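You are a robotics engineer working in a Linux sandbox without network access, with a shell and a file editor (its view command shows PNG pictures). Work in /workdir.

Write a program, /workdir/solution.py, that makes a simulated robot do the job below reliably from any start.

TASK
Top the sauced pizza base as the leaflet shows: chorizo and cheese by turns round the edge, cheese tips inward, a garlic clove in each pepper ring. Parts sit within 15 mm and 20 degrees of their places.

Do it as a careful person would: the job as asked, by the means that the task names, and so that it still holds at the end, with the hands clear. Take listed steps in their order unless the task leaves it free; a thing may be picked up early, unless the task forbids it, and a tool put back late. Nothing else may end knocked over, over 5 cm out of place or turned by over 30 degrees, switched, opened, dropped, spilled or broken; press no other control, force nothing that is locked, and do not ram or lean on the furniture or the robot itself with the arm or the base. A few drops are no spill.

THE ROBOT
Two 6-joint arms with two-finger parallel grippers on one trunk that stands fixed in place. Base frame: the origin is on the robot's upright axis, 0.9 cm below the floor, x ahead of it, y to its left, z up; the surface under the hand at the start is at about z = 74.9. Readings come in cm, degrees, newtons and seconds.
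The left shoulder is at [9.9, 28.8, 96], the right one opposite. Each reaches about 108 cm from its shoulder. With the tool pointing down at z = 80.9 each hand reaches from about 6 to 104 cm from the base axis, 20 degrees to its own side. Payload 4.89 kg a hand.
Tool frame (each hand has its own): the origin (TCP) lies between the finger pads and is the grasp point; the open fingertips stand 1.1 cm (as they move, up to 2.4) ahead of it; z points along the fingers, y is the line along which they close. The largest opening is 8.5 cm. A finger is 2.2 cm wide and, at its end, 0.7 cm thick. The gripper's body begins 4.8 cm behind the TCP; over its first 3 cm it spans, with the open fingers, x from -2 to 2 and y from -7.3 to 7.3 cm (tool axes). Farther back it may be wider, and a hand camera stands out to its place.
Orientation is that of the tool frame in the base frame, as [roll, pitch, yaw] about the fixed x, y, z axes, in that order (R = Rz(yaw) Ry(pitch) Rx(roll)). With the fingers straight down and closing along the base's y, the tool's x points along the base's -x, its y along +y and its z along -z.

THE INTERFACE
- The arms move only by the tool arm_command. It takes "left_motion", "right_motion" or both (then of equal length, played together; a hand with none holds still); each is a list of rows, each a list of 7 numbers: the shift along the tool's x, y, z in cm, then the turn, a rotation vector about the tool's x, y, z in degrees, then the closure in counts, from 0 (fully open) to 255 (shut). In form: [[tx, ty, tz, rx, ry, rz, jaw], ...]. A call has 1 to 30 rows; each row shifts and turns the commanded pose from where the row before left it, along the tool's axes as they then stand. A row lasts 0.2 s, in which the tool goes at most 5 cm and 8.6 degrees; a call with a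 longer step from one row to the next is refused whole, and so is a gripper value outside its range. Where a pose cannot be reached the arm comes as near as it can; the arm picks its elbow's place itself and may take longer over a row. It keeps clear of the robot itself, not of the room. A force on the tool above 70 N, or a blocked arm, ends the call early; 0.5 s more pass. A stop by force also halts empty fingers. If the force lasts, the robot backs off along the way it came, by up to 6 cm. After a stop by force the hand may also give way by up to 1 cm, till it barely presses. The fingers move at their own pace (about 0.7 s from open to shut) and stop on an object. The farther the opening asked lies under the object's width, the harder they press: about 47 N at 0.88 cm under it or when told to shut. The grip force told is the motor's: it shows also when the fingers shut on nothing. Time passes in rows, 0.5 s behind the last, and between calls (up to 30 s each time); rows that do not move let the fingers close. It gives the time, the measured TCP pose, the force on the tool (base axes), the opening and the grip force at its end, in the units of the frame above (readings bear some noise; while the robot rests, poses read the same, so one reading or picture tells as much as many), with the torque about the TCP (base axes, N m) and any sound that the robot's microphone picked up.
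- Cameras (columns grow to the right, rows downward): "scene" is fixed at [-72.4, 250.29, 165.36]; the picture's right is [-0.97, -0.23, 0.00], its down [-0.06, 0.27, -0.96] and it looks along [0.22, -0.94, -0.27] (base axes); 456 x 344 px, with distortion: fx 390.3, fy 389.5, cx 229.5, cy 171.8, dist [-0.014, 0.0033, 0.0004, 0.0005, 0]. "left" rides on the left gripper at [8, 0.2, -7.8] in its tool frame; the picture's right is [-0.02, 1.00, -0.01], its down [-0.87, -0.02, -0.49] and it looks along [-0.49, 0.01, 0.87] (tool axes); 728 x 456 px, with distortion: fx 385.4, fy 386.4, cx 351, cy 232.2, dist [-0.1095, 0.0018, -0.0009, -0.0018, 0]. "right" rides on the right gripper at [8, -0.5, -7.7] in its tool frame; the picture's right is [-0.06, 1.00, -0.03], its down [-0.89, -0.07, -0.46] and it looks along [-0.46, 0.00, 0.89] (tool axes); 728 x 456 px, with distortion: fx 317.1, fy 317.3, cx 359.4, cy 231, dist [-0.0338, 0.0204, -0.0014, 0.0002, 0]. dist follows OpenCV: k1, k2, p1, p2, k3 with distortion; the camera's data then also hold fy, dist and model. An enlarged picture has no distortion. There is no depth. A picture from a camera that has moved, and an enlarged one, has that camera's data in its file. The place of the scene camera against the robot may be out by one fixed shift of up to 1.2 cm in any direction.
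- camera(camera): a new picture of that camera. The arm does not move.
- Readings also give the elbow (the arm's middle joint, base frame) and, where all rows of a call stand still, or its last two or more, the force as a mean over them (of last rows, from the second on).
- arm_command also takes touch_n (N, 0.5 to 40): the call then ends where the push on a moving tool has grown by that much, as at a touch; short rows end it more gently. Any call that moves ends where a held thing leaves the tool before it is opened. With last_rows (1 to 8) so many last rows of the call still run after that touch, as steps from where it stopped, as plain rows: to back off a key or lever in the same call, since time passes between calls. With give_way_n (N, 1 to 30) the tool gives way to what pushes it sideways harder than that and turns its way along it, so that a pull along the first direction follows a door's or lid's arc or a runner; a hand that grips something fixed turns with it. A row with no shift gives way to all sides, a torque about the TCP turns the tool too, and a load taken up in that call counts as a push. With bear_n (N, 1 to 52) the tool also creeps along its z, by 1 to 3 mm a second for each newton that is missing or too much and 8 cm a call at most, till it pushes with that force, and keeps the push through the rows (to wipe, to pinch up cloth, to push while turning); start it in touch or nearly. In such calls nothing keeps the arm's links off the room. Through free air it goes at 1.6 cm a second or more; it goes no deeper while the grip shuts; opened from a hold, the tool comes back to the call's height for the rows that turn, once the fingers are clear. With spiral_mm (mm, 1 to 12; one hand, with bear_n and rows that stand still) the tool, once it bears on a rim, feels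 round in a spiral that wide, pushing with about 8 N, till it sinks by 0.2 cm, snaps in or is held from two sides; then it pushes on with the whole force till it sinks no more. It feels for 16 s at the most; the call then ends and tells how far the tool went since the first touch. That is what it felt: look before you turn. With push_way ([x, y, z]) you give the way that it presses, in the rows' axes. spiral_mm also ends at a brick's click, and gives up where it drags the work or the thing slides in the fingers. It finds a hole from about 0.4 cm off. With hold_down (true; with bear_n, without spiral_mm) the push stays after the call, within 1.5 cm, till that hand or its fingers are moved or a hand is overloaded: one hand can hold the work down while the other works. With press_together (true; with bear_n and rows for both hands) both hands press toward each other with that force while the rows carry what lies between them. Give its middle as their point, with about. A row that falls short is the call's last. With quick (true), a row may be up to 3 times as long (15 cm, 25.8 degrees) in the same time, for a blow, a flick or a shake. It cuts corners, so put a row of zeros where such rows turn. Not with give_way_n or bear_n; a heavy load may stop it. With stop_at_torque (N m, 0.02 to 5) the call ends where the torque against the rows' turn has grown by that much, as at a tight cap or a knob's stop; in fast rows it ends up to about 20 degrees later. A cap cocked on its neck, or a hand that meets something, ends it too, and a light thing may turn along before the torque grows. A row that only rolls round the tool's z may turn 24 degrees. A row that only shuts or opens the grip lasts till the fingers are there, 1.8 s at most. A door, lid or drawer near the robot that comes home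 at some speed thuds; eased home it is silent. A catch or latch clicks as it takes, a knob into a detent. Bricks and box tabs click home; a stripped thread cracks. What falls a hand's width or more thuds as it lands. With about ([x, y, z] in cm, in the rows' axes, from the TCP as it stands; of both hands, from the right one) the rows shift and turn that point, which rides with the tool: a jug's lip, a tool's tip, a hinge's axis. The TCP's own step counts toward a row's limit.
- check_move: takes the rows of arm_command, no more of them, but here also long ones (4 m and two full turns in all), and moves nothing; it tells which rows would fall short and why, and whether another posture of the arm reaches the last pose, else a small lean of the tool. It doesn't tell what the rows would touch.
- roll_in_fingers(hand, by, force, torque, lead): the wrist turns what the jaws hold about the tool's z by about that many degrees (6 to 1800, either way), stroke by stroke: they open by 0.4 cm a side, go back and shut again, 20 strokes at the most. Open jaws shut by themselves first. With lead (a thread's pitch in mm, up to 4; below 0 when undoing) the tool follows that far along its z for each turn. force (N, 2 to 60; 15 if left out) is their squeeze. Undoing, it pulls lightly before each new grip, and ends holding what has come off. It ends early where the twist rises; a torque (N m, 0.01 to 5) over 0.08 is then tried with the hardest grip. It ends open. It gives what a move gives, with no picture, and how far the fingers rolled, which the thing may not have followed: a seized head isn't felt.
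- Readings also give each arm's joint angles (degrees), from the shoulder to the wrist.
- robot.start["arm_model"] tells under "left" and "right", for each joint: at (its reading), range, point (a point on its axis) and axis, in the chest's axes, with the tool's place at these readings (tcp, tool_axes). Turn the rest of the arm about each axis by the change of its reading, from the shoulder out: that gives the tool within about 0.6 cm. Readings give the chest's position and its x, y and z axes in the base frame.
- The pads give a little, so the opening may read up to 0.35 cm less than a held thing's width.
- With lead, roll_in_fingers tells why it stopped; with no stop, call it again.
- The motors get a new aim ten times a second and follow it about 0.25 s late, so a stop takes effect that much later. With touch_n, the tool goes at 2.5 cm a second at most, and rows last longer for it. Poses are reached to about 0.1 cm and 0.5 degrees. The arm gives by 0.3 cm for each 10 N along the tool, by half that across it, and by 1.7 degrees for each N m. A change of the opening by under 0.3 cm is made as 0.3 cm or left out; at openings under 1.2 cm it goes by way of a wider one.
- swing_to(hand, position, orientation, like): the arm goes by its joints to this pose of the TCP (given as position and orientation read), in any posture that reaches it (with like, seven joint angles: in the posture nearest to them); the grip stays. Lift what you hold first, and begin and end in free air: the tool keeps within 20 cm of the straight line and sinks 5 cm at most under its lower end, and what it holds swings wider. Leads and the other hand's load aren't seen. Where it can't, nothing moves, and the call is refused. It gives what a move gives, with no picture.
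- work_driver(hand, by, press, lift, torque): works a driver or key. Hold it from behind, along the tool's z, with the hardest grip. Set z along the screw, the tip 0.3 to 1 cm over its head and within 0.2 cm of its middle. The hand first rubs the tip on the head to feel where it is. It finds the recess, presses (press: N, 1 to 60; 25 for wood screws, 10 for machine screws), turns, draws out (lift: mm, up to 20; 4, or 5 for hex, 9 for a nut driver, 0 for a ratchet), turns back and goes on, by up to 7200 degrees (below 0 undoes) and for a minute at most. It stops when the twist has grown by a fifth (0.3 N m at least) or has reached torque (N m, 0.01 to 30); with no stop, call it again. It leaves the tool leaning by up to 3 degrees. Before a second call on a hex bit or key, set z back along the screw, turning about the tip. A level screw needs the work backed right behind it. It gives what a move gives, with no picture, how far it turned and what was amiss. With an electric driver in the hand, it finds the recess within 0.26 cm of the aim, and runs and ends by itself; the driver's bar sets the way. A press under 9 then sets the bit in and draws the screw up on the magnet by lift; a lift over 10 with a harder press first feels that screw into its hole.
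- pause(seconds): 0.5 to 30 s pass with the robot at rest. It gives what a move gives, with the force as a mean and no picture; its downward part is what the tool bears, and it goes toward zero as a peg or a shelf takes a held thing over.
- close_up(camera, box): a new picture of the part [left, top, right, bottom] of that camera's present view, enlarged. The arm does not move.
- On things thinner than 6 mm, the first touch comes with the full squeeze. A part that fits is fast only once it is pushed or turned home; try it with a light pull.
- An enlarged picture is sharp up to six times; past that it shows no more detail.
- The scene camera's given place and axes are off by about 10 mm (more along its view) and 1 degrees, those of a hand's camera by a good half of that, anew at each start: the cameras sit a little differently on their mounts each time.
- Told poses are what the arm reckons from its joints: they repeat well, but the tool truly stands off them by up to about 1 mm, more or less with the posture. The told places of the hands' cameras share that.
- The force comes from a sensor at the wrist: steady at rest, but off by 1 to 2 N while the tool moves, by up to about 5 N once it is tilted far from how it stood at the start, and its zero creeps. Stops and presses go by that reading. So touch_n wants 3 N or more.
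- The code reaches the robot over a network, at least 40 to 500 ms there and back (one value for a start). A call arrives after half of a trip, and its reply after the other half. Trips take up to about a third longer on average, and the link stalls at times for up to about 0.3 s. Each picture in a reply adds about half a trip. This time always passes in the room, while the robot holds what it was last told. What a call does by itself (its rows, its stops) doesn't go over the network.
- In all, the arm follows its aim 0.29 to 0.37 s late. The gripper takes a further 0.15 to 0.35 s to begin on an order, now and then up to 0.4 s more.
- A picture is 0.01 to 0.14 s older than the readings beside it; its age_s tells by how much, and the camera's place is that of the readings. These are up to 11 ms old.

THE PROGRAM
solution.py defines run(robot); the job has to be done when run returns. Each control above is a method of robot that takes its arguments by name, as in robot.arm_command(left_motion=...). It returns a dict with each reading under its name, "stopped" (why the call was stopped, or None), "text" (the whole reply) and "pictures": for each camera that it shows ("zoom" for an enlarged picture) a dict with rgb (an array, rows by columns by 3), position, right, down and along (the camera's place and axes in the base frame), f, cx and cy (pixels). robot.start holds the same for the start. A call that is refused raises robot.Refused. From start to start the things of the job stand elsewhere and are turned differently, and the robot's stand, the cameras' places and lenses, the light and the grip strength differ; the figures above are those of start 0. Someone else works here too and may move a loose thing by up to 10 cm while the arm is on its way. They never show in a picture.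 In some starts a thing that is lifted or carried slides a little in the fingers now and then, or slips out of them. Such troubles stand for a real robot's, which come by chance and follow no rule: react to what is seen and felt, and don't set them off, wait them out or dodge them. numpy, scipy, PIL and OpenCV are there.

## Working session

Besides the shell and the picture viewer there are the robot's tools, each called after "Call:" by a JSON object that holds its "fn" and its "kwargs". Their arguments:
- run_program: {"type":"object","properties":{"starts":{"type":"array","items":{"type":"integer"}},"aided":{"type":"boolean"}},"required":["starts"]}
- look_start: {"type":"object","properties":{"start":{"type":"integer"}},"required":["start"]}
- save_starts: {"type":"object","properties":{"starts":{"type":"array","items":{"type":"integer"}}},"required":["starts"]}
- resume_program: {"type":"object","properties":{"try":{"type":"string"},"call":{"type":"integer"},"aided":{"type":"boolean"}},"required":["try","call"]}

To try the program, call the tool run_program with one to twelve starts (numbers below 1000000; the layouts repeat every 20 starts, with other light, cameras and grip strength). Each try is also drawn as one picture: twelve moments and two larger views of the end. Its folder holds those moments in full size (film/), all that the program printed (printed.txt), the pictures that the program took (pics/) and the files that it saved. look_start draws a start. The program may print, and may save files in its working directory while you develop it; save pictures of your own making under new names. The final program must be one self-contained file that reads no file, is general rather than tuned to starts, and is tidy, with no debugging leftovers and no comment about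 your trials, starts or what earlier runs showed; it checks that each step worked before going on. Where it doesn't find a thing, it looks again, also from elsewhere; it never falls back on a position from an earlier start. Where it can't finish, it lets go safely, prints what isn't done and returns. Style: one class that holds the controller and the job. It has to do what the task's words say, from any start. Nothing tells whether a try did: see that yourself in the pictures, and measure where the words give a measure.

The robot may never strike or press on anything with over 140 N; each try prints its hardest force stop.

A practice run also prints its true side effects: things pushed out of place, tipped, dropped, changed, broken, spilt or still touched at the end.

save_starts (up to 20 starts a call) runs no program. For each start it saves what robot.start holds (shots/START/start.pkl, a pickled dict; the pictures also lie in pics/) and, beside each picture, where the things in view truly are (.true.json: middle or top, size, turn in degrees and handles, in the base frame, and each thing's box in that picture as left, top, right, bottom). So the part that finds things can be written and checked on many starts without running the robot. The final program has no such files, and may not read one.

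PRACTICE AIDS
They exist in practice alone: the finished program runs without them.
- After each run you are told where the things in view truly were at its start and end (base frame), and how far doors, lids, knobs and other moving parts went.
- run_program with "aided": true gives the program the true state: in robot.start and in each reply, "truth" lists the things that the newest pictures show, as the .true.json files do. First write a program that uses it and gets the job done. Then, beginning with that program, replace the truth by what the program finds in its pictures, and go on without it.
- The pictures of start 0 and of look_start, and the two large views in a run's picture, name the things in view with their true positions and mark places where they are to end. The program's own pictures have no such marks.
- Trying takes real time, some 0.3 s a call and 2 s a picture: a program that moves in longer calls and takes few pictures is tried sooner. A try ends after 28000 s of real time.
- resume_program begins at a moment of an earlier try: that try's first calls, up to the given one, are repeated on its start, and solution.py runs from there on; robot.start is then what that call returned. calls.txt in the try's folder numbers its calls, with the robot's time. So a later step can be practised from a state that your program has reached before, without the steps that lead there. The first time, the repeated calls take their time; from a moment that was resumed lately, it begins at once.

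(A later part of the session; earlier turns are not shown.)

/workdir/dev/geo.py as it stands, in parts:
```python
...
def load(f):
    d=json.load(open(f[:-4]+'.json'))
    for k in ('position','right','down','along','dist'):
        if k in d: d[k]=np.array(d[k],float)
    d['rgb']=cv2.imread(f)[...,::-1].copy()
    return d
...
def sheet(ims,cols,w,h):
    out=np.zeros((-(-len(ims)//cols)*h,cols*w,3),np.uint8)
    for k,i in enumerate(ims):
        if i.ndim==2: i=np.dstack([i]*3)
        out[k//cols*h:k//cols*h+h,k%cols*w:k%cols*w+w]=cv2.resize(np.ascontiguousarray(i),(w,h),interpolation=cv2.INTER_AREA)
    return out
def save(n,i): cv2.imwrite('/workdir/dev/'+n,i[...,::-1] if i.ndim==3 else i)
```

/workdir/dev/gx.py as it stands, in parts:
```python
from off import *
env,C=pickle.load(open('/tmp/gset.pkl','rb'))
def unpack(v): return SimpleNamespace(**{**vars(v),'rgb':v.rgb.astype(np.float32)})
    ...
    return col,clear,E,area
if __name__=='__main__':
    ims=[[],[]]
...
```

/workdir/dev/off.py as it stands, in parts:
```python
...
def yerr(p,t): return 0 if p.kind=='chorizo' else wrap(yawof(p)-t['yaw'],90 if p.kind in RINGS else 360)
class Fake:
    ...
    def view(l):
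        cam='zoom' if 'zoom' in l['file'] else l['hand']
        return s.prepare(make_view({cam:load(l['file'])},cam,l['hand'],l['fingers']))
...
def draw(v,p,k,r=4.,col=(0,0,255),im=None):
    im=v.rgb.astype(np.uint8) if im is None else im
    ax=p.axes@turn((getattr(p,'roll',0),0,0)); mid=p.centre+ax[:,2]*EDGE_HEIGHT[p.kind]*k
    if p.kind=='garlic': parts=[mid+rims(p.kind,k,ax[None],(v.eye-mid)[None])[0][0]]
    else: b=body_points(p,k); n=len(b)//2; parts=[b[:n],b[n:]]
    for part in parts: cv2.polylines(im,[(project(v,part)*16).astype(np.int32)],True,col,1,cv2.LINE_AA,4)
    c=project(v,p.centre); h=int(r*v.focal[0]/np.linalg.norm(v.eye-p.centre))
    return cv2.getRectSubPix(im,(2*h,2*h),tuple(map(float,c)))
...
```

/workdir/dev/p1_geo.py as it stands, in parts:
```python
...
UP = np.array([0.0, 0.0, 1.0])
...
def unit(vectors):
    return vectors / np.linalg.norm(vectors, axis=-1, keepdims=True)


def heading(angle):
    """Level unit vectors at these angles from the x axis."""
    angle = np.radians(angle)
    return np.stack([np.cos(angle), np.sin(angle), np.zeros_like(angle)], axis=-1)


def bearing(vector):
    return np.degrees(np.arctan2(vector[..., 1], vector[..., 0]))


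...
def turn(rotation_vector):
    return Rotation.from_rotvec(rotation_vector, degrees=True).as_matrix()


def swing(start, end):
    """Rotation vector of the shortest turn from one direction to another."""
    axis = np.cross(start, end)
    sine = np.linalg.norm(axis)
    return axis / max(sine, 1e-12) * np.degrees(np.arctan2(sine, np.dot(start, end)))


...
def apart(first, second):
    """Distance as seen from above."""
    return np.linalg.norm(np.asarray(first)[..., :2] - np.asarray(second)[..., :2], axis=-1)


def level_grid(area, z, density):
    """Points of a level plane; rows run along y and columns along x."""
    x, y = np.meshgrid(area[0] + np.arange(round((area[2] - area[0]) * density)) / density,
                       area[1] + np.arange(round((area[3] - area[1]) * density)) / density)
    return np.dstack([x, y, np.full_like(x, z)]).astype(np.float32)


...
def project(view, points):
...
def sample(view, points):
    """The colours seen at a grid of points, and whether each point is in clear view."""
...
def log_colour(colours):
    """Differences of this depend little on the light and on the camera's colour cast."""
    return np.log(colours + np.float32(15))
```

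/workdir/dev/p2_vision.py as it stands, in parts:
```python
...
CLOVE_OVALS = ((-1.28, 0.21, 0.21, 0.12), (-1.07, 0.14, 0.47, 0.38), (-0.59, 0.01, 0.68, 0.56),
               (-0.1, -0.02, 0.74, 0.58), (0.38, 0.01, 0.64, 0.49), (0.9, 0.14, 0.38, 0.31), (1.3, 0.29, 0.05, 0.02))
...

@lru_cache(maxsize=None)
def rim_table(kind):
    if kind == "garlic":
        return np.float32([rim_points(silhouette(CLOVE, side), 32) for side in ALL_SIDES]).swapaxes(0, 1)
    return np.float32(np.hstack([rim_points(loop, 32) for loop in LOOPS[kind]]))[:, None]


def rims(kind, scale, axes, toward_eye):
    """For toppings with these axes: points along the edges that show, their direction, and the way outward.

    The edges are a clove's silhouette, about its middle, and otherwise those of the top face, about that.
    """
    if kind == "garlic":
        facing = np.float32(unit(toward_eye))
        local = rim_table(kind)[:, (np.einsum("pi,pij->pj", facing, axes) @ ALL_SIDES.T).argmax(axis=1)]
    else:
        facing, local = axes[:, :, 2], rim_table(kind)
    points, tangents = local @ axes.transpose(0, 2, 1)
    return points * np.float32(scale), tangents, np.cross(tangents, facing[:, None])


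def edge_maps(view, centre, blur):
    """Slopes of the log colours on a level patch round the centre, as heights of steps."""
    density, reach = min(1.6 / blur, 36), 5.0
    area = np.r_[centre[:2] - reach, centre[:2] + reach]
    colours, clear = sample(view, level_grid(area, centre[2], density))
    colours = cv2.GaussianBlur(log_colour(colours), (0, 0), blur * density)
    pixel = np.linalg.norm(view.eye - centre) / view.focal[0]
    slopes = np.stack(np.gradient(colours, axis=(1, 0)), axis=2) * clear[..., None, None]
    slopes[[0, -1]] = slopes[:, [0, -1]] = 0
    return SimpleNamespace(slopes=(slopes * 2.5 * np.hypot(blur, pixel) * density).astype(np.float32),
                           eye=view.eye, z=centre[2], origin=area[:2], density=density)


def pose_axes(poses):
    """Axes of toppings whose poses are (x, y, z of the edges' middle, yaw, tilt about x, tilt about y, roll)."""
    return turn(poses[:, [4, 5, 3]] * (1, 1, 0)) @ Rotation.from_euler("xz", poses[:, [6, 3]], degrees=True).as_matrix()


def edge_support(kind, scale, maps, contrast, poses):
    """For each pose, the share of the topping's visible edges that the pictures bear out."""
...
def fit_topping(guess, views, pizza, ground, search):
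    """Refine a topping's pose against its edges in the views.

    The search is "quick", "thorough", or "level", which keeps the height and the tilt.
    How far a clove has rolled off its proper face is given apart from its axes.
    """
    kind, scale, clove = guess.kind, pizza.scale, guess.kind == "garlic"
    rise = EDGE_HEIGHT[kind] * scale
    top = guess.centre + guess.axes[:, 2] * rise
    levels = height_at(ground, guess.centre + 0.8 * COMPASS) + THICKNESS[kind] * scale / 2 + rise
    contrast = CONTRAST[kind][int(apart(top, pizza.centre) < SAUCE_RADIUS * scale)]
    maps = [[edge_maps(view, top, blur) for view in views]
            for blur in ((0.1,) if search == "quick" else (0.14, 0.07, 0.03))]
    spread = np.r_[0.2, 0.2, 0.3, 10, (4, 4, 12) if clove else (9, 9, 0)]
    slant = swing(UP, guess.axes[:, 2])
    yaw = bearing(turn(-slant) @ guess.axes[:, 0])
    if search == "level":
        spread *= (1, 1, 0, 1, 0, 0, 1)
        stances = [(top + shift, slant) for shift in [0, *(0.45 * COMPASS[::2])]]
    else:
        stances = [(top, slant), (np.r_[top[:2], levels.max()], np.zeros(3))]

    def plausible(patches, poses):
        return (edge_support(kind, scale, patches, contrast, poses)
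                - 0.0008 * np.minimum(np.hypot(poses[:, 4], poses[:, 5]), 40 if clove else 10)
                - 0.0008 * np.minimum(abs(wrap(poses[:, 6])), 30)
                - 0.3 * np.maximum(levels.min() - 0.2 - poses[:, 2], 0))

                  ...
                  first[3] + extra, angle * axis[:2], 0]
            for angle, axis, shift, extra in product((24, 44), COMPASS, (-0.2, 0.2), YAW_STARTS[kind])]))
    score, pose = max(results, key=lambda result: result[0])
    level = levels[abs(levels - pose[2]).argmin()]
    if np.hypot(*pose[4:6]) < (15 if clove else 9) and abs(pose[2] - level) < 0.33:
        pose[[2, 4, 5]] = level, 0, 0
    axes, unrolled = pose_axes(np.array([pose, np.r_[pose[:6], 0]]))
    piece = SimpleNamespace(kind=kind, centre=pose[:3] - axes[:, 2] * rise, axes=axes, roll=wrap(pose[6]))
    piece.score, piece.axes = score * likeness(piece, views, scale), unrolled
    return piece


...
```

View /workdir/dev/t.png

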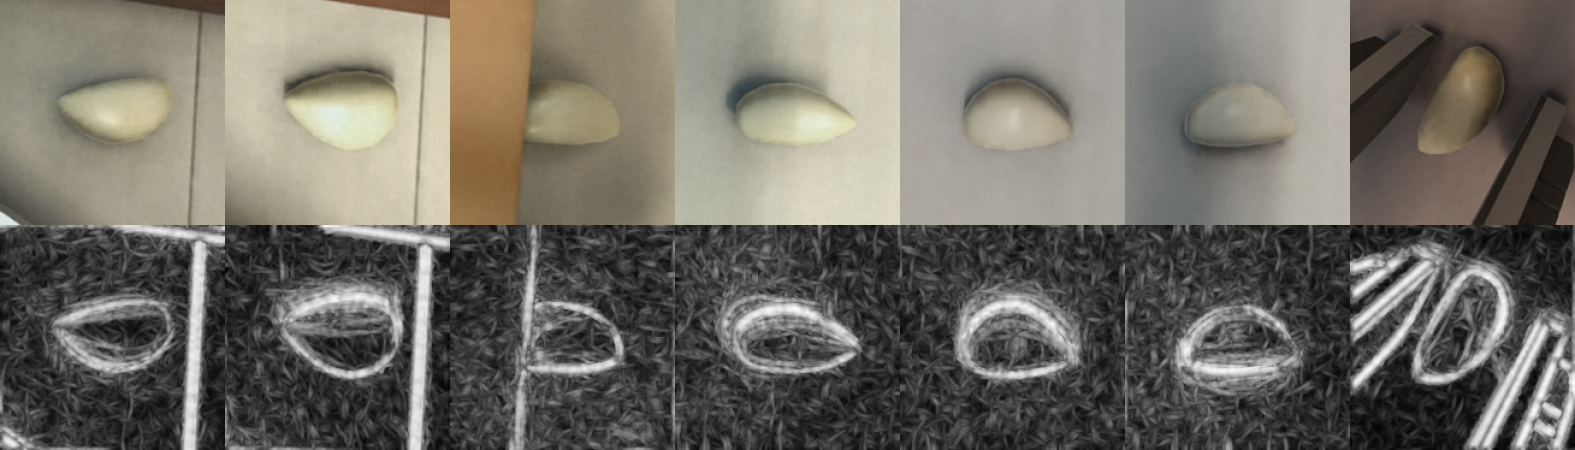

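```bash
cd /workdir/dev; mkdir -p old2; cp p[1-4]*.py old2/; python3 - <<'E'
def sub(s,a,b,new):
    i=s.index(a); j=s.index(b,i) if b else len(s)
    return s[:i]+new+s[j:]
v=open('p2_vision.py').read()
v=v.replace('''def pose_axes(poses):''','''@lru_cache(maxsize=None)
def line_filters():
    """For each direction, a filter for sharp steps and one for thin lines; both ignore soft shading."""
    y, x = np.mgrid[-9:10, -9:10]
    filters = []
    for (cosine, sine, _), power in product(heading(np.arange(DIRECTIONS) * 180 / DIRECTIONS), (0, 1)):
        across, along = x * cosine + y * sine, y * cosine - x * sine
        sharp, soft = (np.exp(-(across / width) ** 2 / 2 - (along / Q['t']) ** 2 / 2) for width in (Q['s'], 2*Q['s']))
        kernel = across ** power * (sharp / (sharp * across ** (2 * power)).sum() - soft / (soft * across ** (2 * power)).sum())
        filters.append(np.float32(kernel / np.linalg.norm(kernel)) * (1 if power else Q['even']))
    return filters


def line_maps(view, centre, blurs):
    """For each blur, how surely a sharp edge runs in each direction on a level patch round the centre."""
    density, reach = 36, 3.0
    area = np.r_[centre[:2] - reach, centre[:2] + reach]
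    colours, clear = sample(view, level_grid(area, centre[2], density))
    grey = log_colour(colours) @ np.float32([0.1, 0.6, 0.3])
    energy = np.array([cv2.filter2D(grey, -1, kernel) ** 2 for kernel in line_filters()])
    energy = energy[::2] + energy[1::2]
    peak = cv2.dilate(energy.max(axis=0), cv2.getStructuringElement(cv2.MORPH_ELLIPSE, (Q['nms'],)*2))
    lines = clear * (energy / (peak + Q['eps'] * np.median(energy) + 1e-6)) ** Q['pow']
    return [SimpleNamespace(lines=np.array([cv2.GaussianBlur(line, (0, 0), blur * density) for line in lines]),
                            eye=view.eye, z=centre[2], origin=area[:2], density=density) for blur in blurs]


def clove_support(kind, scale, maps, contrast, poses):
    axes = pose_axes(poses).astype(np.float32)
    support = 0
    for patch in maps:
        toward_eye = patch.eye - poses[:, :3]
        rim, tangents, _ = rims("garlic", scale, axes, toward_eye)
        sight = rim - np.float32(toward_eye[:, None])
        direction = np.round(bearing(np.cross(sight, tangents)) * DIRECTIONS / 180).astype(int) % DIRECTIONS
        spots = patch.eye[:2] + sight[..., :2] * ((patch.z - patch.eye[2]) / sight[..., 2:])
        cells = np.clip((spots - patch.origin) * patch.density + 0.5, 0, patch.lines.shape[1] - 1).astype(int)
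        support = support + patch.lines[direction, cells[..., 1], cells[..., 0]].mean(axis=1)
    return support / len(maps)


DIRECTIONS = 16
Q = dict(s=1.0, t=3.6, even=1.0, nms=7, eps=3.0, pow=1.0, fine=0.025)


def pose_axes(poses):''')
v=v.replace('''    maps = [[edge_maps(view, top, blur) for view in views]
            for blur in ((0.1,) if search == "quick" else (0.14, 0.07, 0.03))]
''','''    if clove and search != "quick":
        support, maps = clove_support, list(zip(*[line_maps(view, top, (0.14, 0.06, Q['fine'])) for view in views]))
    else:
        support, maps = edge_support, [[edge_maps(view, top, blur) for view in views]
                                       for blur in ((0.1,) if search == "quick" else (0.14, 0.07, 0.03))]
''').replace('return (edge_support(kind, scale, patches, contrast, poses)','return (support(kind, scale, patches, contrast, poses)').replace('''    piece.score, piece.axes = score * likeness''','''    piece.raw, piece.all = score, results
    piece.score, piece.axes = score * likeness''')
open('p2_vision.py','w').write(v)
E
cat > ge.py <<'E'
from off import *
env,C=pickle.load(open('/tmp/gset.pkl','rb'))
def unpack(v): return SimpleNamespace(**{**vars(v),'rgb':v.rgb.astype(np.float32)})
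def one(i):
    c=C[i]; return fit_topping(c['g'],[unpack(v) for v in c['views']],*env[c['run']],c['search'])
def evaluate(show=True,step=1):
    I=list(range(0,len(C),step))
    with Pool(2) as p: F=p.map(one,I,8)
    bad=[]
    for key in (('thorough',2),('level',1),('level',2)):
        S=[(C[i],f) for i,f in zip(I,F) if (C[i]['search'],len(C[i]['views']))==key and C[i]['t'] and C[i]['t']['tilt']<20]
        X=np.array([[apart(f.centre,c['t']['centre']),abs(yerr(f,c['t'])),abs(f.roll),f.raw,f.score] for c,f in S])
        b=(X[:,0]>.4)|(X[:,1]>12)|(X[:,2]>40); bad+=[x for x,y in zip(S,b) if y]
        print(key,len(X),'bad',b.sum(),'pos',np.percentile(X[:,0],[50,95]),'yaw',np.percentile(X[:,1],[50,95]),'roll',np.percentile(X[:,2],[50,95]),'raw',np.percentile(X[:,3],[0,5,50]),'score',np.percentile(X[:,4],[0,5,50]))
    print('rolled',' '.join('%d:%.0f/%.2f'%(C[i]['t']['tilt'],f.roll,f.raw) for i,f in zip(I,F) if C[i]['t'] and C[i]['t']['tilt']>20))
    print('unknown',np.sort([f.score for i,f in zip(I,F) if not C[i]['t'] and f.score>.1]))
    if show:
        ims=[]
        for c,f in bad+[(C[i],f) for i,f in zip(I,F) if not C[i]['t'] and .15<f.score<.3]:
            for v in c['views']:
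                im=cv2.resize(draw(unpack(v),f,env[c['run']][0].scale,2.2),(190,190)); cv2.putText(im,'%s %d %.2f r%.0f'%(c['run'][9:],c['idx'],f.score,f.roll),(2,14),0,.45,(255,255,0)); ims.append(im)
        if ims: save('t.png',sheet(ims[:32],8,190,190))
    return F
if __name__=='__main__':
    if len(sys.argv)==1: evaluate()
    for a in sys.argv[1:]:
        old=dict(Q); Q.update(eval('dict(%s)'%a)); print('==',a); evaluate(False); Q.update(old)
E
time python3 ge.py
```

```text
('thorough', 2) 171 bad 40 pos [0.13 0.23] yaw [1.45 4.9 ] roll [ 7.57 53.4 ] raw [0.38 0.43 0.48] score [0.3  0.33 0.41]
('level', 1) 145 bad 46 pos [0.16 0.39] yaw [  3.44 174.4 ] roll [ 10.68 168.2 ] raw [0.28 0.32 0.53] score [0.   0.05 0.46]
('level', 2) 39 bad 5 pos [0.1  0.18] yaw [1.71 4.65] roll [ 5.76 43.34] raw [0.5  0.53 0.58] score [0.47 0.51 0.55]
rolled 168:162/0.46 107:-155/0.44 107:-108/0.45 107:-51/0.40 83:114/0.42 83:89/0.42 83:-103/0.46 83:61/0.47 83:-130/0.31 83:53/0.43 83:-2/0.42 83:83/0.46 83:84/0.37 83:-72/0.39 167:-160/0.51 107:-116/0.43
unknown [0.1  0.11 0.11 0.11 0.11 0.11 0.12 0.12 0.12 0.13 0.13 0.13 0.13 0.14 0.14 0.14 0.15 0.15 0.15 0.15 0.15 0.16 0.16 0.16 0.16 0.17 0.17 0.17 0.17 0.17 0.17 0.17 0.17 0.18 0.19 0.2  0.21 0.21 0.21
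 0.21 0.22 0.22 0.22 0.22 0.23 0.23 0.23 0.24 0.24 0.24 0.25 0.25 0.25 0.26 0.27 0.33 0.34 0.34 0.41 0.43 0.44 0.5  0.51 0.53]
real	2m23.449s
user	4m42.184s
sys	0m1.299s
```

View /workdir/dev/t.png

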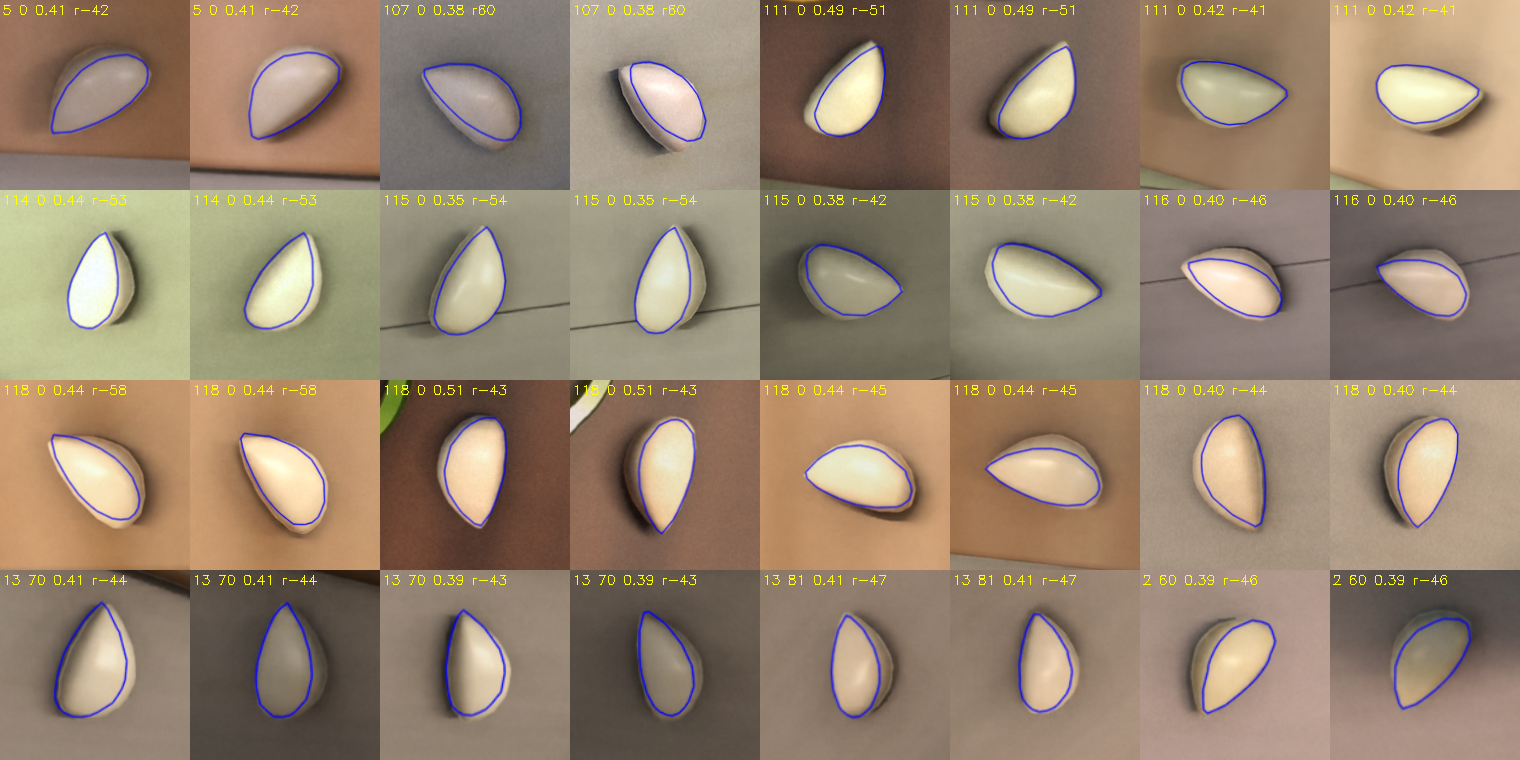

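```bash
cd /workdir/dev; cat > gs.py <<'E'
"refit clove shape to subpixel silhouette points in high-contrast views"
from ge import *
import off
from scipy.ndimage import map_coordinates
def clove(ov,n=24): return np.array([(x,y+w*c,h*s) for x,y,w,h in ov for c,s,_ in heading(np.arange(0,360,360/n))])
data=[]
for c in C:
    t=c['t']
    if not t or t['tilt']>3 or c['search']=='level' and len(c['views'])==2: continue
    k=env[c['run']][0].scale; cen=np.array(t['centre']); ax=turn(UP*t['yaw'])
    for v in c['views']:
        v=unpack(v); (rim,),_,(out,)=rims('garlic',k,ax[None],(v.eye-cen)[None])
        rad=unit(rim-rim.mean(0)*0+out*1.0); o=np.arange(-.45,.5,.01)
        pts=cen+rim[:,None]+rad[:,None]*o[:,None]; col,clear=sample(v,pts); L=log_colour(col)
        red=L@np.float32([1,-.5,-.5])
        if not clear.all() or np.percentile(red[:,-12:].mean(1)-red[:,:12].mean(1),15)<.2: continue
        g=col[...,1:].mean(2); d=gaussian_filter1d(g,2,axis=1,order=1)-gaussian_filter1d(g,6,axis=1,order=1)
        w=gaussian_filter1d(red,6,axis=1,order=1).clip(0)
        e=pts[np.arange(32),(-d*w).argmax(1)]
        s=unit(v.eye-cen); B=turn(swing(UP,s))[:,:2]
        ray=e-v.eye; flat=(v.eye+ray*((cen-v.eye)@s)/(ray@s)[:,None]-cen)@B/k
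        data.append((ax.T@B,flat,c,v,e))
print(len(data)); data=data[::2]
N=heading(np.arange(0,360,6.))[:,:2]
def dist(M,B,flat):
    h=((M@B)@N.T).max(0); sh=np.zeros(2)
    for _ in range(4):
        D=(flat-sh)@N.T-h; i=D.argmax(1); r=D.max(1); w=1/np.sqrt(1+(r/.06)**2)
        sh+=np.linalg.lstsq(N[i]*w[:,None],r*w,rcond=None)[0]
    return ((flat-sh)@N.T-h).max(1),sh
O=np.array(CLOVE_OVALS)
def res(p):
    M=clove(p.reshape(-1,4)); R=[dist(M,B,f) for B,f,*_ in data]
    return np.concatenate([r for r,_ in R]+[.3*s for _,s in R]+[.3*(p-O.ravel())])
r0=res(O.ravel()); f=least_squares(res,O.ravel(),loss='cauchy',f_scale=.04,diff_step=1e-2,max_nfev=15); n=32*len(data)
print(np.percentile(r0[:n],[10,50,90]),np.percentile(f.fun[:n],[10,50,90])); print(tuple(map(tuple,f.x.reshape(-1,4).round(2).tolist())))
ims=[]
for B,flat,c,v,e in data[::max(1,len(data)//12)][:12]:
    im=v.rgb.astype(np.uint8); m=project(v,np.array(c['t']['centre'])); h=1.8*v.focal[0]/np.linalg.norm(v.eye-c['t']['centre']); z=130/h
    im=cv2.warpAffine(im,np.array([[z,0,130-z*m[0]],[0,z,130-z*m[1]]]),(260,260),flags=cv2.INTER_CUBIC)
    for q in project(v,e): cv2.circle(im,tuple(((q-m)*z+130).round().astype(int)),1,(0,0,255),-1)
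    ims.append(im)
save('t.png',sheet(ims,6,260,260))
E
time python3 gs.py
```

```text
89
[-0.    0.03  0.08] [-0.02 -0.    0.02]
((-1.28, 0.22, 0.26, 0.25), (-1.1, 0.15, 0.49, 0.46), (-0.62, 0.03, 0.7, 0.81), (-0.08, -0.01, 0.74, 1.03), (0.41, 0.04, 0.64, 0.78), (0.91, 0.18, 0.41, 0.44), (1.29, 0.32, -0.08, 0.11))
real	0m3.514s
user	0m4.258s
sys	0m0.590s
```

View /workdir/dev/t.png

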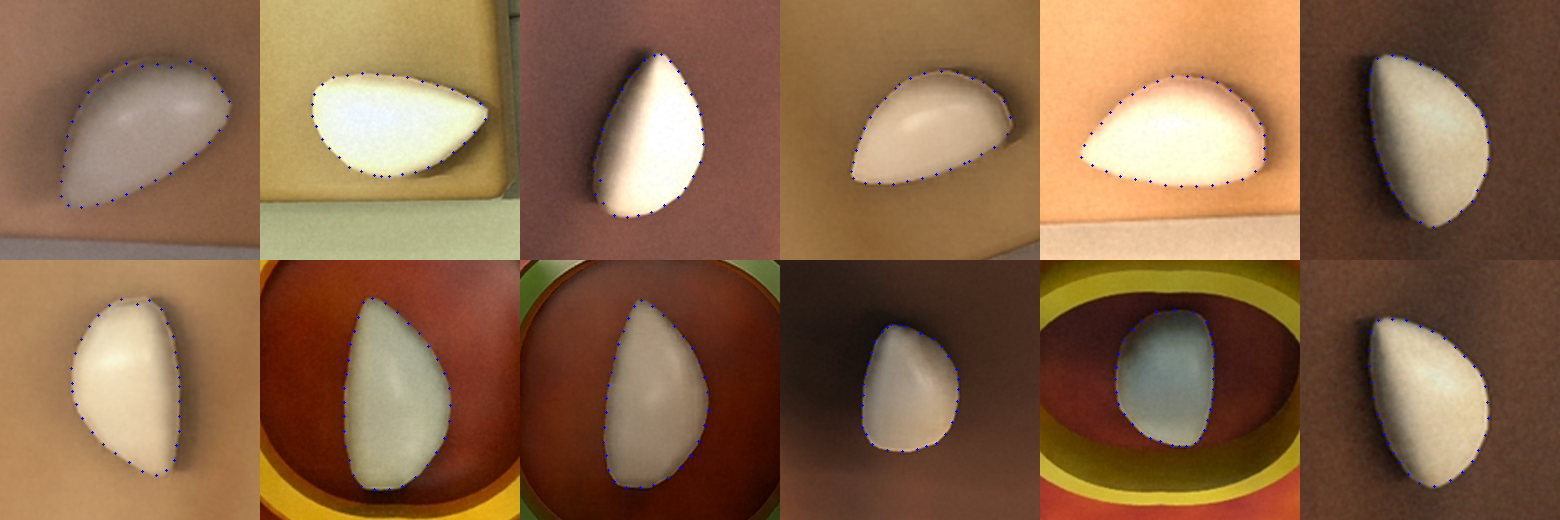

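```bash
cd /workdir/dev; python3 - <<'E'
s=open('gs.py').read()
a=s.index('O=np.array(CLOVE_OVALS)'); b=s.index('ims=[]')
s=s[:a].replace('data=data[::2]','').replace('15)<.2:','15)<.25:')+'''
O=np.array(CLOVE_OVALS); ang=np.arange(0,181,22.5); S0=heading(ang)[:,:2]
def build(p):
    ov=p[:28].reshape(-1,4).copy(); sec=p[28:].reshape(-1,2).copy(); sec[0]=1,0; sec[-1]=-1,0; sec[:,1]/=sec[:,1].max(); ov[:,3]*=.6/ov[:,3].max()
    return ov,sec,np.array([(x,y+w*c,h*s*sg) for x,y,w,h in ov for c,s in sec for sg in (1,-1)])
p0=np.r_[O.ravel(),S0.ravel()]
def res(p):
    ov,sec,M=build(p); R=[dist(M,B,f) for B,f,*_ in data]
    return np.concatenate([r for r,_ in R]+[.3*s for _,s in R]+[.1*(p-p0),.3*(ov[:,3]-.81*ov[:,2])])
r0=res(p0); f=least_squares(lambda q:res(q-10),p0+10,loss='cauchy',f_scale=.04,diff_step=1e-3,max_nfev=40); n=32*len(data)
print(np.percentile(r0[:n],[10,50,90]),np.percentile(f.fun[:n],[10,50,90]))
for a in build(f.x-10)[:2]: print(tuple(map(tuple,a.round(2).tolist())))
ims=[]
for c in C:
    if c['t'] and c['t']['tilt']>20:
      for v in c['views'][:2]:
        im=v.rgb; m=project(v,np.array(c['t']['centre'])); h=1.8*v.focal[0]/np.linalg.norm(v.eye-c['t']['centre']); z=95/h
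        im=cv2.warpAffine(im,np.array([[z,0,95-z*m[0]],[0,z,95-z*m[1]]]),(190,190),flags=cv2.INTER_CUBIC); cv2.putText(im,'%s %d t%d'%(c['run'][9:],c['idx'],c['t']['tilt']),(2,14),0,.45,(255,255,0)); ims.append(im)
save('t.png',sheet(ims[:12]+ims[-4:],8,190,190))
'''
open('gs.py','w').write(s)
E
time python3 gs.py
```

```text
54
[-0.    0.02  0.08] [-0.02 -0.    0.02]
((-1.27, 0.24, 0.25, 0.23), (-1.08, 0.17, 0.47, 0.42), (-0.6, 0.04, 0.69, 0.59), (-0.06, 0.0, 0.74, 0.6), (0.43, 0.05, 0.63, 0.56), (0.88, 0.18, 0.41, 0.39), (1.3, 0.35, 0.08, 0.11))
((1.0, 0.0), (0.96, 0.53), (0.87, 0.71), (0.48, 0.99), (-0.03, 1.0), (-0.42, 0.98), (-0.76, 0.87), (-0.95, 0.57), (-1.0, 0.0))
real	0m3.134s
user	0m3.761s
sys	0m0.323s
```

View /workdir/dev/t.png

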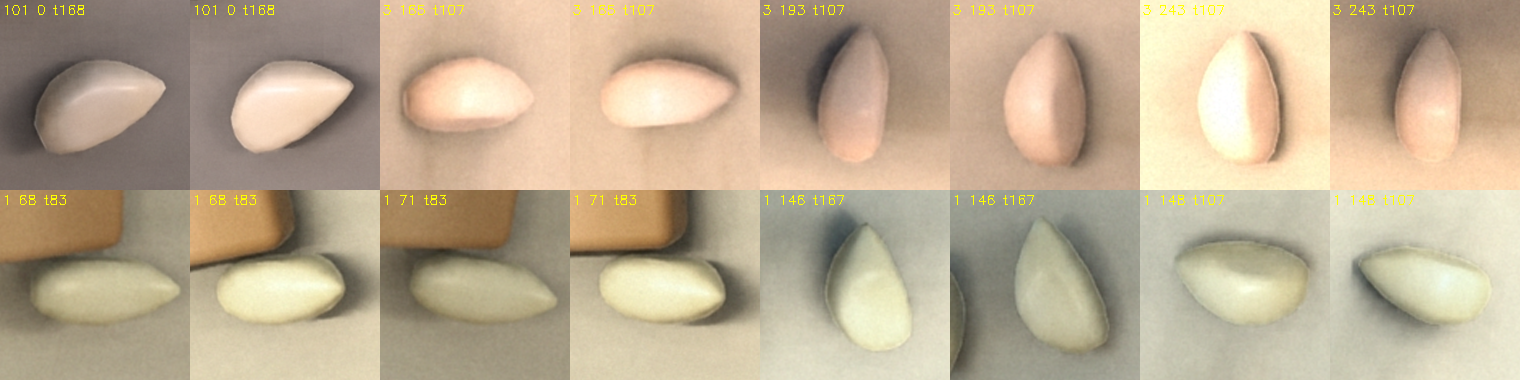

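```bash
cd /workdir/dev; cat > gs2.py <<'E'
from ge import *
exec(open('gs.py').read().split("O=np.array(CLOVE_OVALS)")[0].split('\n',2)[2])
data=[(d[0],d[1],d[2],d[3],d[4],turn(swing(UP,unit(d[3].eye-d[2]['t']['centre'])))[:,:2]) for d in data]
ims=[]; extra=[]
for c in C:
    t=c['t']
    if not t or t['tilt']<20 or c['search']=='level': continue
    k=env[c['run']][0].scale; cen=np.array(t['centre']); ax=turn(UP*t['yaw'])
    for v in c['views']:
        v=unpack(v); A=heading(np.arange(0,360,2.5)); base=(A*(1.25,.66,0)*k)@ax.T; rad=unit(A*(.8,1,0))@ax.T; o=np.arange(-.45,.75,.015)
        pts=cen+base[:,None]+rad[:,None]*o[:,None]; col,clear=sample(v,pts); g=log_colour(col)@np.float32([.1,.6,.3])
        g=gaussian_filter1d(g,1,axis=0,mode='wrap')
        E=np.hypot(gaussian_filter1d(g,1.7,axis=1,order=1)-gaussian_filter1d(g,3.4,axis=1,order=1),1.7*gaussian_filter1d(g,1.7,axis=1,order=2)-1.7*gaussian_filter1d(g,3.4,axis=1,order=2))
        E=E/(E+2*np.median(E)); S=E[:,:-20]-np.mean([E[:,j:j-20 or None] for j in range(7,21)],axis=0)
        S=np.vstack([S]*3); acc=S[0]; bk=[]; J=np.arange(S.shape[1]); pen=.025*(J[:,None]-J)**2
        for row in S[1:]: M=acc-pen; bk.append(M.argmax(1)); acc=M.max(1)+row
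        j=acc.argmax(); path=[j]
        for b in bk[::-1]: j=b[j]; path.append(j)
        path=np.array(path[::-1])[144:288]; e=pts[np.arange(144),path-2][::4]
        s=unit(v.eye-cen); B=turn(swing(UP,s))[:,:2]; ray=e-v.eye; flat=(v.eye+ray*((cen-v.eye)@s)/(ray@s)[:,None]-cen)@B/k
        extra.append((None,flat,c,v,e,B))
O=np.array(((-1.27,0.24,0.25,0.23),(-1.08,0.17,0.47,0.42),(-0.6,0.04,0.69,0.59),(-0.06,0.0,0.74,0.6),(0.43,0.05,0.63,0.56),(0.88,0.18,0.41,0.39),(1.3,0.35,0.08,0.11)))
A=heading(np.arange(0,360,22.5))[:,:2]
p0=np.r_[np.c_[O[:,:2],np.zeros(7),O[:,2]/.74].ravel(),(abs(A[:,0]/.74)**3+abs(A[:,1]/.6)**3)**(-1/3)]
def build(p):
    ov=p[:28].reshape(-1,4).copy(); ov[3,1:]=0,0,1; sec=A*p[28:,None]
    return ov,p[28:],np.array([(x,y+w*a,z+w*b) for x,y,z,w in ov for a,b in sec])
ALL=data+extra*2; best=[]
for signs in product((1,-1),repeat=3):
    roll=lambda t:{83:83*signs[0],107:107*signs[1],168:168*signs[2],167:168*signs[2]}.get(round(t['tilt']),0)
    D=[((turn(UP*c['t']['yaw'])@turn((roll(c['t']),0,0))).T@B,flat) for _,flat,c,v,e,B in ALL]
    def res(p):
        ov,sec,M=build(p); R=[dist(M,B,f) for B,f in D]
        return np.concatenate([r for r,_ in R]+[.3*s for _,s in R]+[.1*(p-p0)]+[M.max(0)[1:]-(.735,.6),M.min(0)[1:]+(.735,.6)]*10)
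    f=least_squares(lambda q:res(q-10),p0+10,loss='cauchy',f_scale=.04,diff_step=1e-3,max_nfev=25); print(signs,'%.3f'%f.cost); best.append((f.cost,f.x-10,D))
_,p,D=min(best,key=lambda b:b[0]); ov,sec,M=build(p); print(tuple(map(tuple,ov.round(2).tolist())),tuple(sec.round(2).tolist()),M.min(0),M.max(0))
print('height by roll',[(r,round(float(-(M@turn((r,0,0))[2]).min()),2)) for r in range(-180,180,15)])
for (Bm,flat),(_,_,c,v,e,B) in list(zip(D,ALL))[len(data):len(data)+len(extra)]:
    cen=np.array(c['t']['centre']); k=env[c['run']][0].scale
    im=v.rgb.astype(np.uint8); m=project(v,cen); h=1.8*v.focal[0]/np.linalg.norm(v.eye-cen); z=95/h
    im=cv2.warpAffine(im,np.array([[z,0,95-z*m[0]],[0,z,95-z*m[1]]]),(190,190),flags=cv2.INTER_CUBIC)
    H=(M@Bm); H=H[ConvexHull(H).vertices]+dist(M,Bm,flat)[1]
    cv2.polylines(im,[(((project(v,cen+k*H@B.T)-m)*z+95)*16).astype(np.int32)],True,(0,0,255),1,cv2.LINE_AA,4)
    for q in project(v,e): cv2.circle(im,tuple(((q-m)*z+95).round().astype(int)),1,(255,0,0),-1)
    ims.append(im)
save('t.png',sheet(ims,8,190,190))
E
time python3 gs2.py
```

```text
54
(1, 1, 1) 1.237
(1, 1, -1) 1.255
(1, -1, 1) 0.979
(1, -1, -1) 0.985
(-1, 1, 1) 1.208
(-1, 1, -1) 1.218
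(-1, -1, 1) 1.137
(-1, -1, -1) 1.145
((-1.22, 0.19, -0.02, 0.42), (-1.04, 0.15, -0.06, 0.69), (-0.57, 0.04, -0.01, 0.95), (-0.0, 0.0, 0.0, 1.0), (0.5, 0.06, 0.0, 0.85), (0.89, 0.17, -0.03, 0.59), (1.31, 0.33, -0.04, 0.16)) (0.73, 0.76, 0.78, 0.68, 0.6, 0.68, 0.78, 0.76, 0.73, 0.76, 0.78, 0.68, 0.6, 0.67, 0.81, 0.77) [-1.22 -0.73 -0.63] [1.31 0.73 0.63]
height by roll [(-180, 0.63), (-165, 0.68), (-150, 0.76), (-135, 0.78), (-120, 0.76), (-105, 0.76), (-90, 0.73), (-75, 0.77), (-60, 0.79), (-45, 0.81), (-30, 0.78), (-15, 0.7), (0, 0.63), (15, 0.67), (30, 0.75), (45, 0.78), (60, 0.75), (75, 0.75), (90, 0.73), (105, 0.76), (120, 0.76), (135, 0.78), (150, 0.75), (165, 0.68)]
real	0m51.364s
user	1m0.594s
sys	0m0.323s
```

View /workdir/dev/t.png

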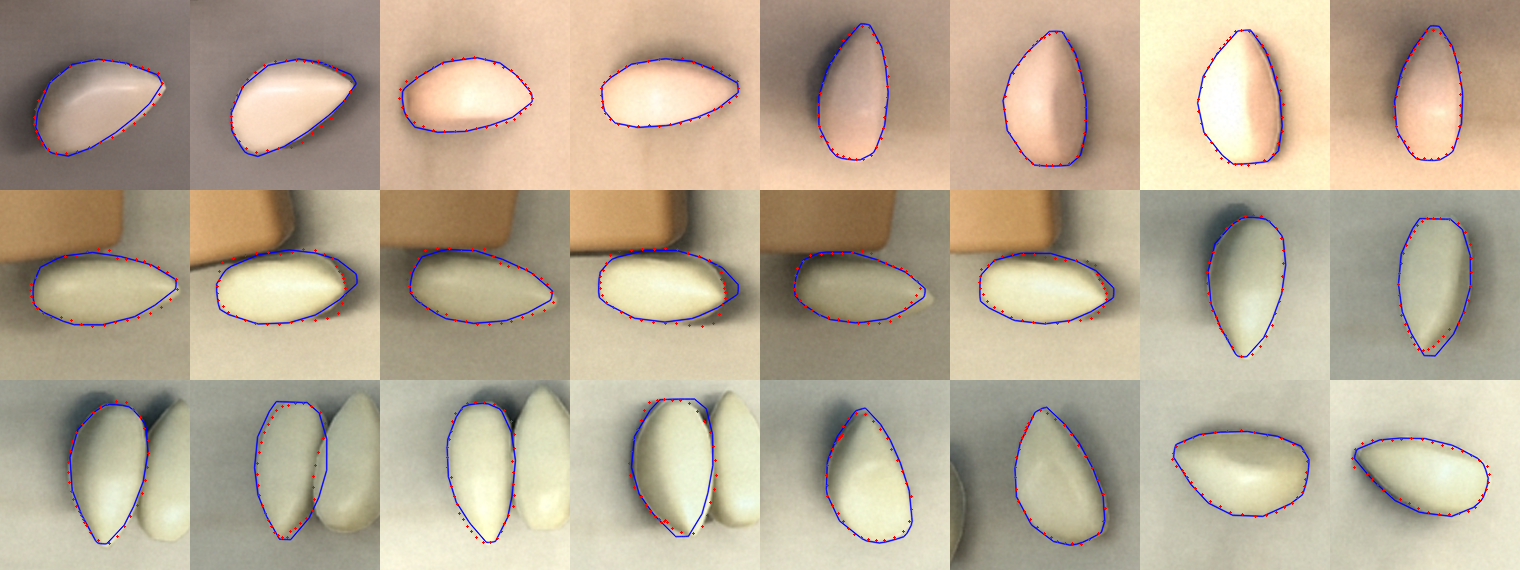

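```bash
cd /workdir; ls dev; wc -l dev/p*.py
```

```text
above.png
base.py
c.py
cal.py
cal0.npy
cal0.pkl
cal1.pkl
cal3.npy
cal3.pkl
cal7.npy
cal7.pkl
cand.pkl
collect.py
collect2.py
crust.py
det0.pkl
det1.pkl
det3.pkl
det7.pkl
devlog.py
exp1.py
exp2.py
gar.pkl
ge.py
geo.py
gs.py
gs2.py
gset.py
gx.py
l.py
leaf0.png
leaf22.png
lg.sh
m.py
mk.sh
mont0.png
mont1.png
mont2.png
mont3.png
mont4.png
off.py
old1
old2
p1_geo.py
p2_vision.py
p3_ctl.py
p4_job.py
shapes.pkl
shp.py
t.png
t1.py
t10.py
t11.py
t12.py
t13.py
t14.py
t15.py
t16.py
t17.py
t18.py
t19.py
t2.png
t2.py
t20.py
t21.py
t22.py
t23.py
t24.py
t3.py
t4.py
t5.py
t6.py
t7.py
t8.py
t9.py
  263 dev/p1_geo.py
  668 dev/p2_vision.py
  391 dev/p3_ctl.py
  303 dev/p4_job.py
 1625 total
```

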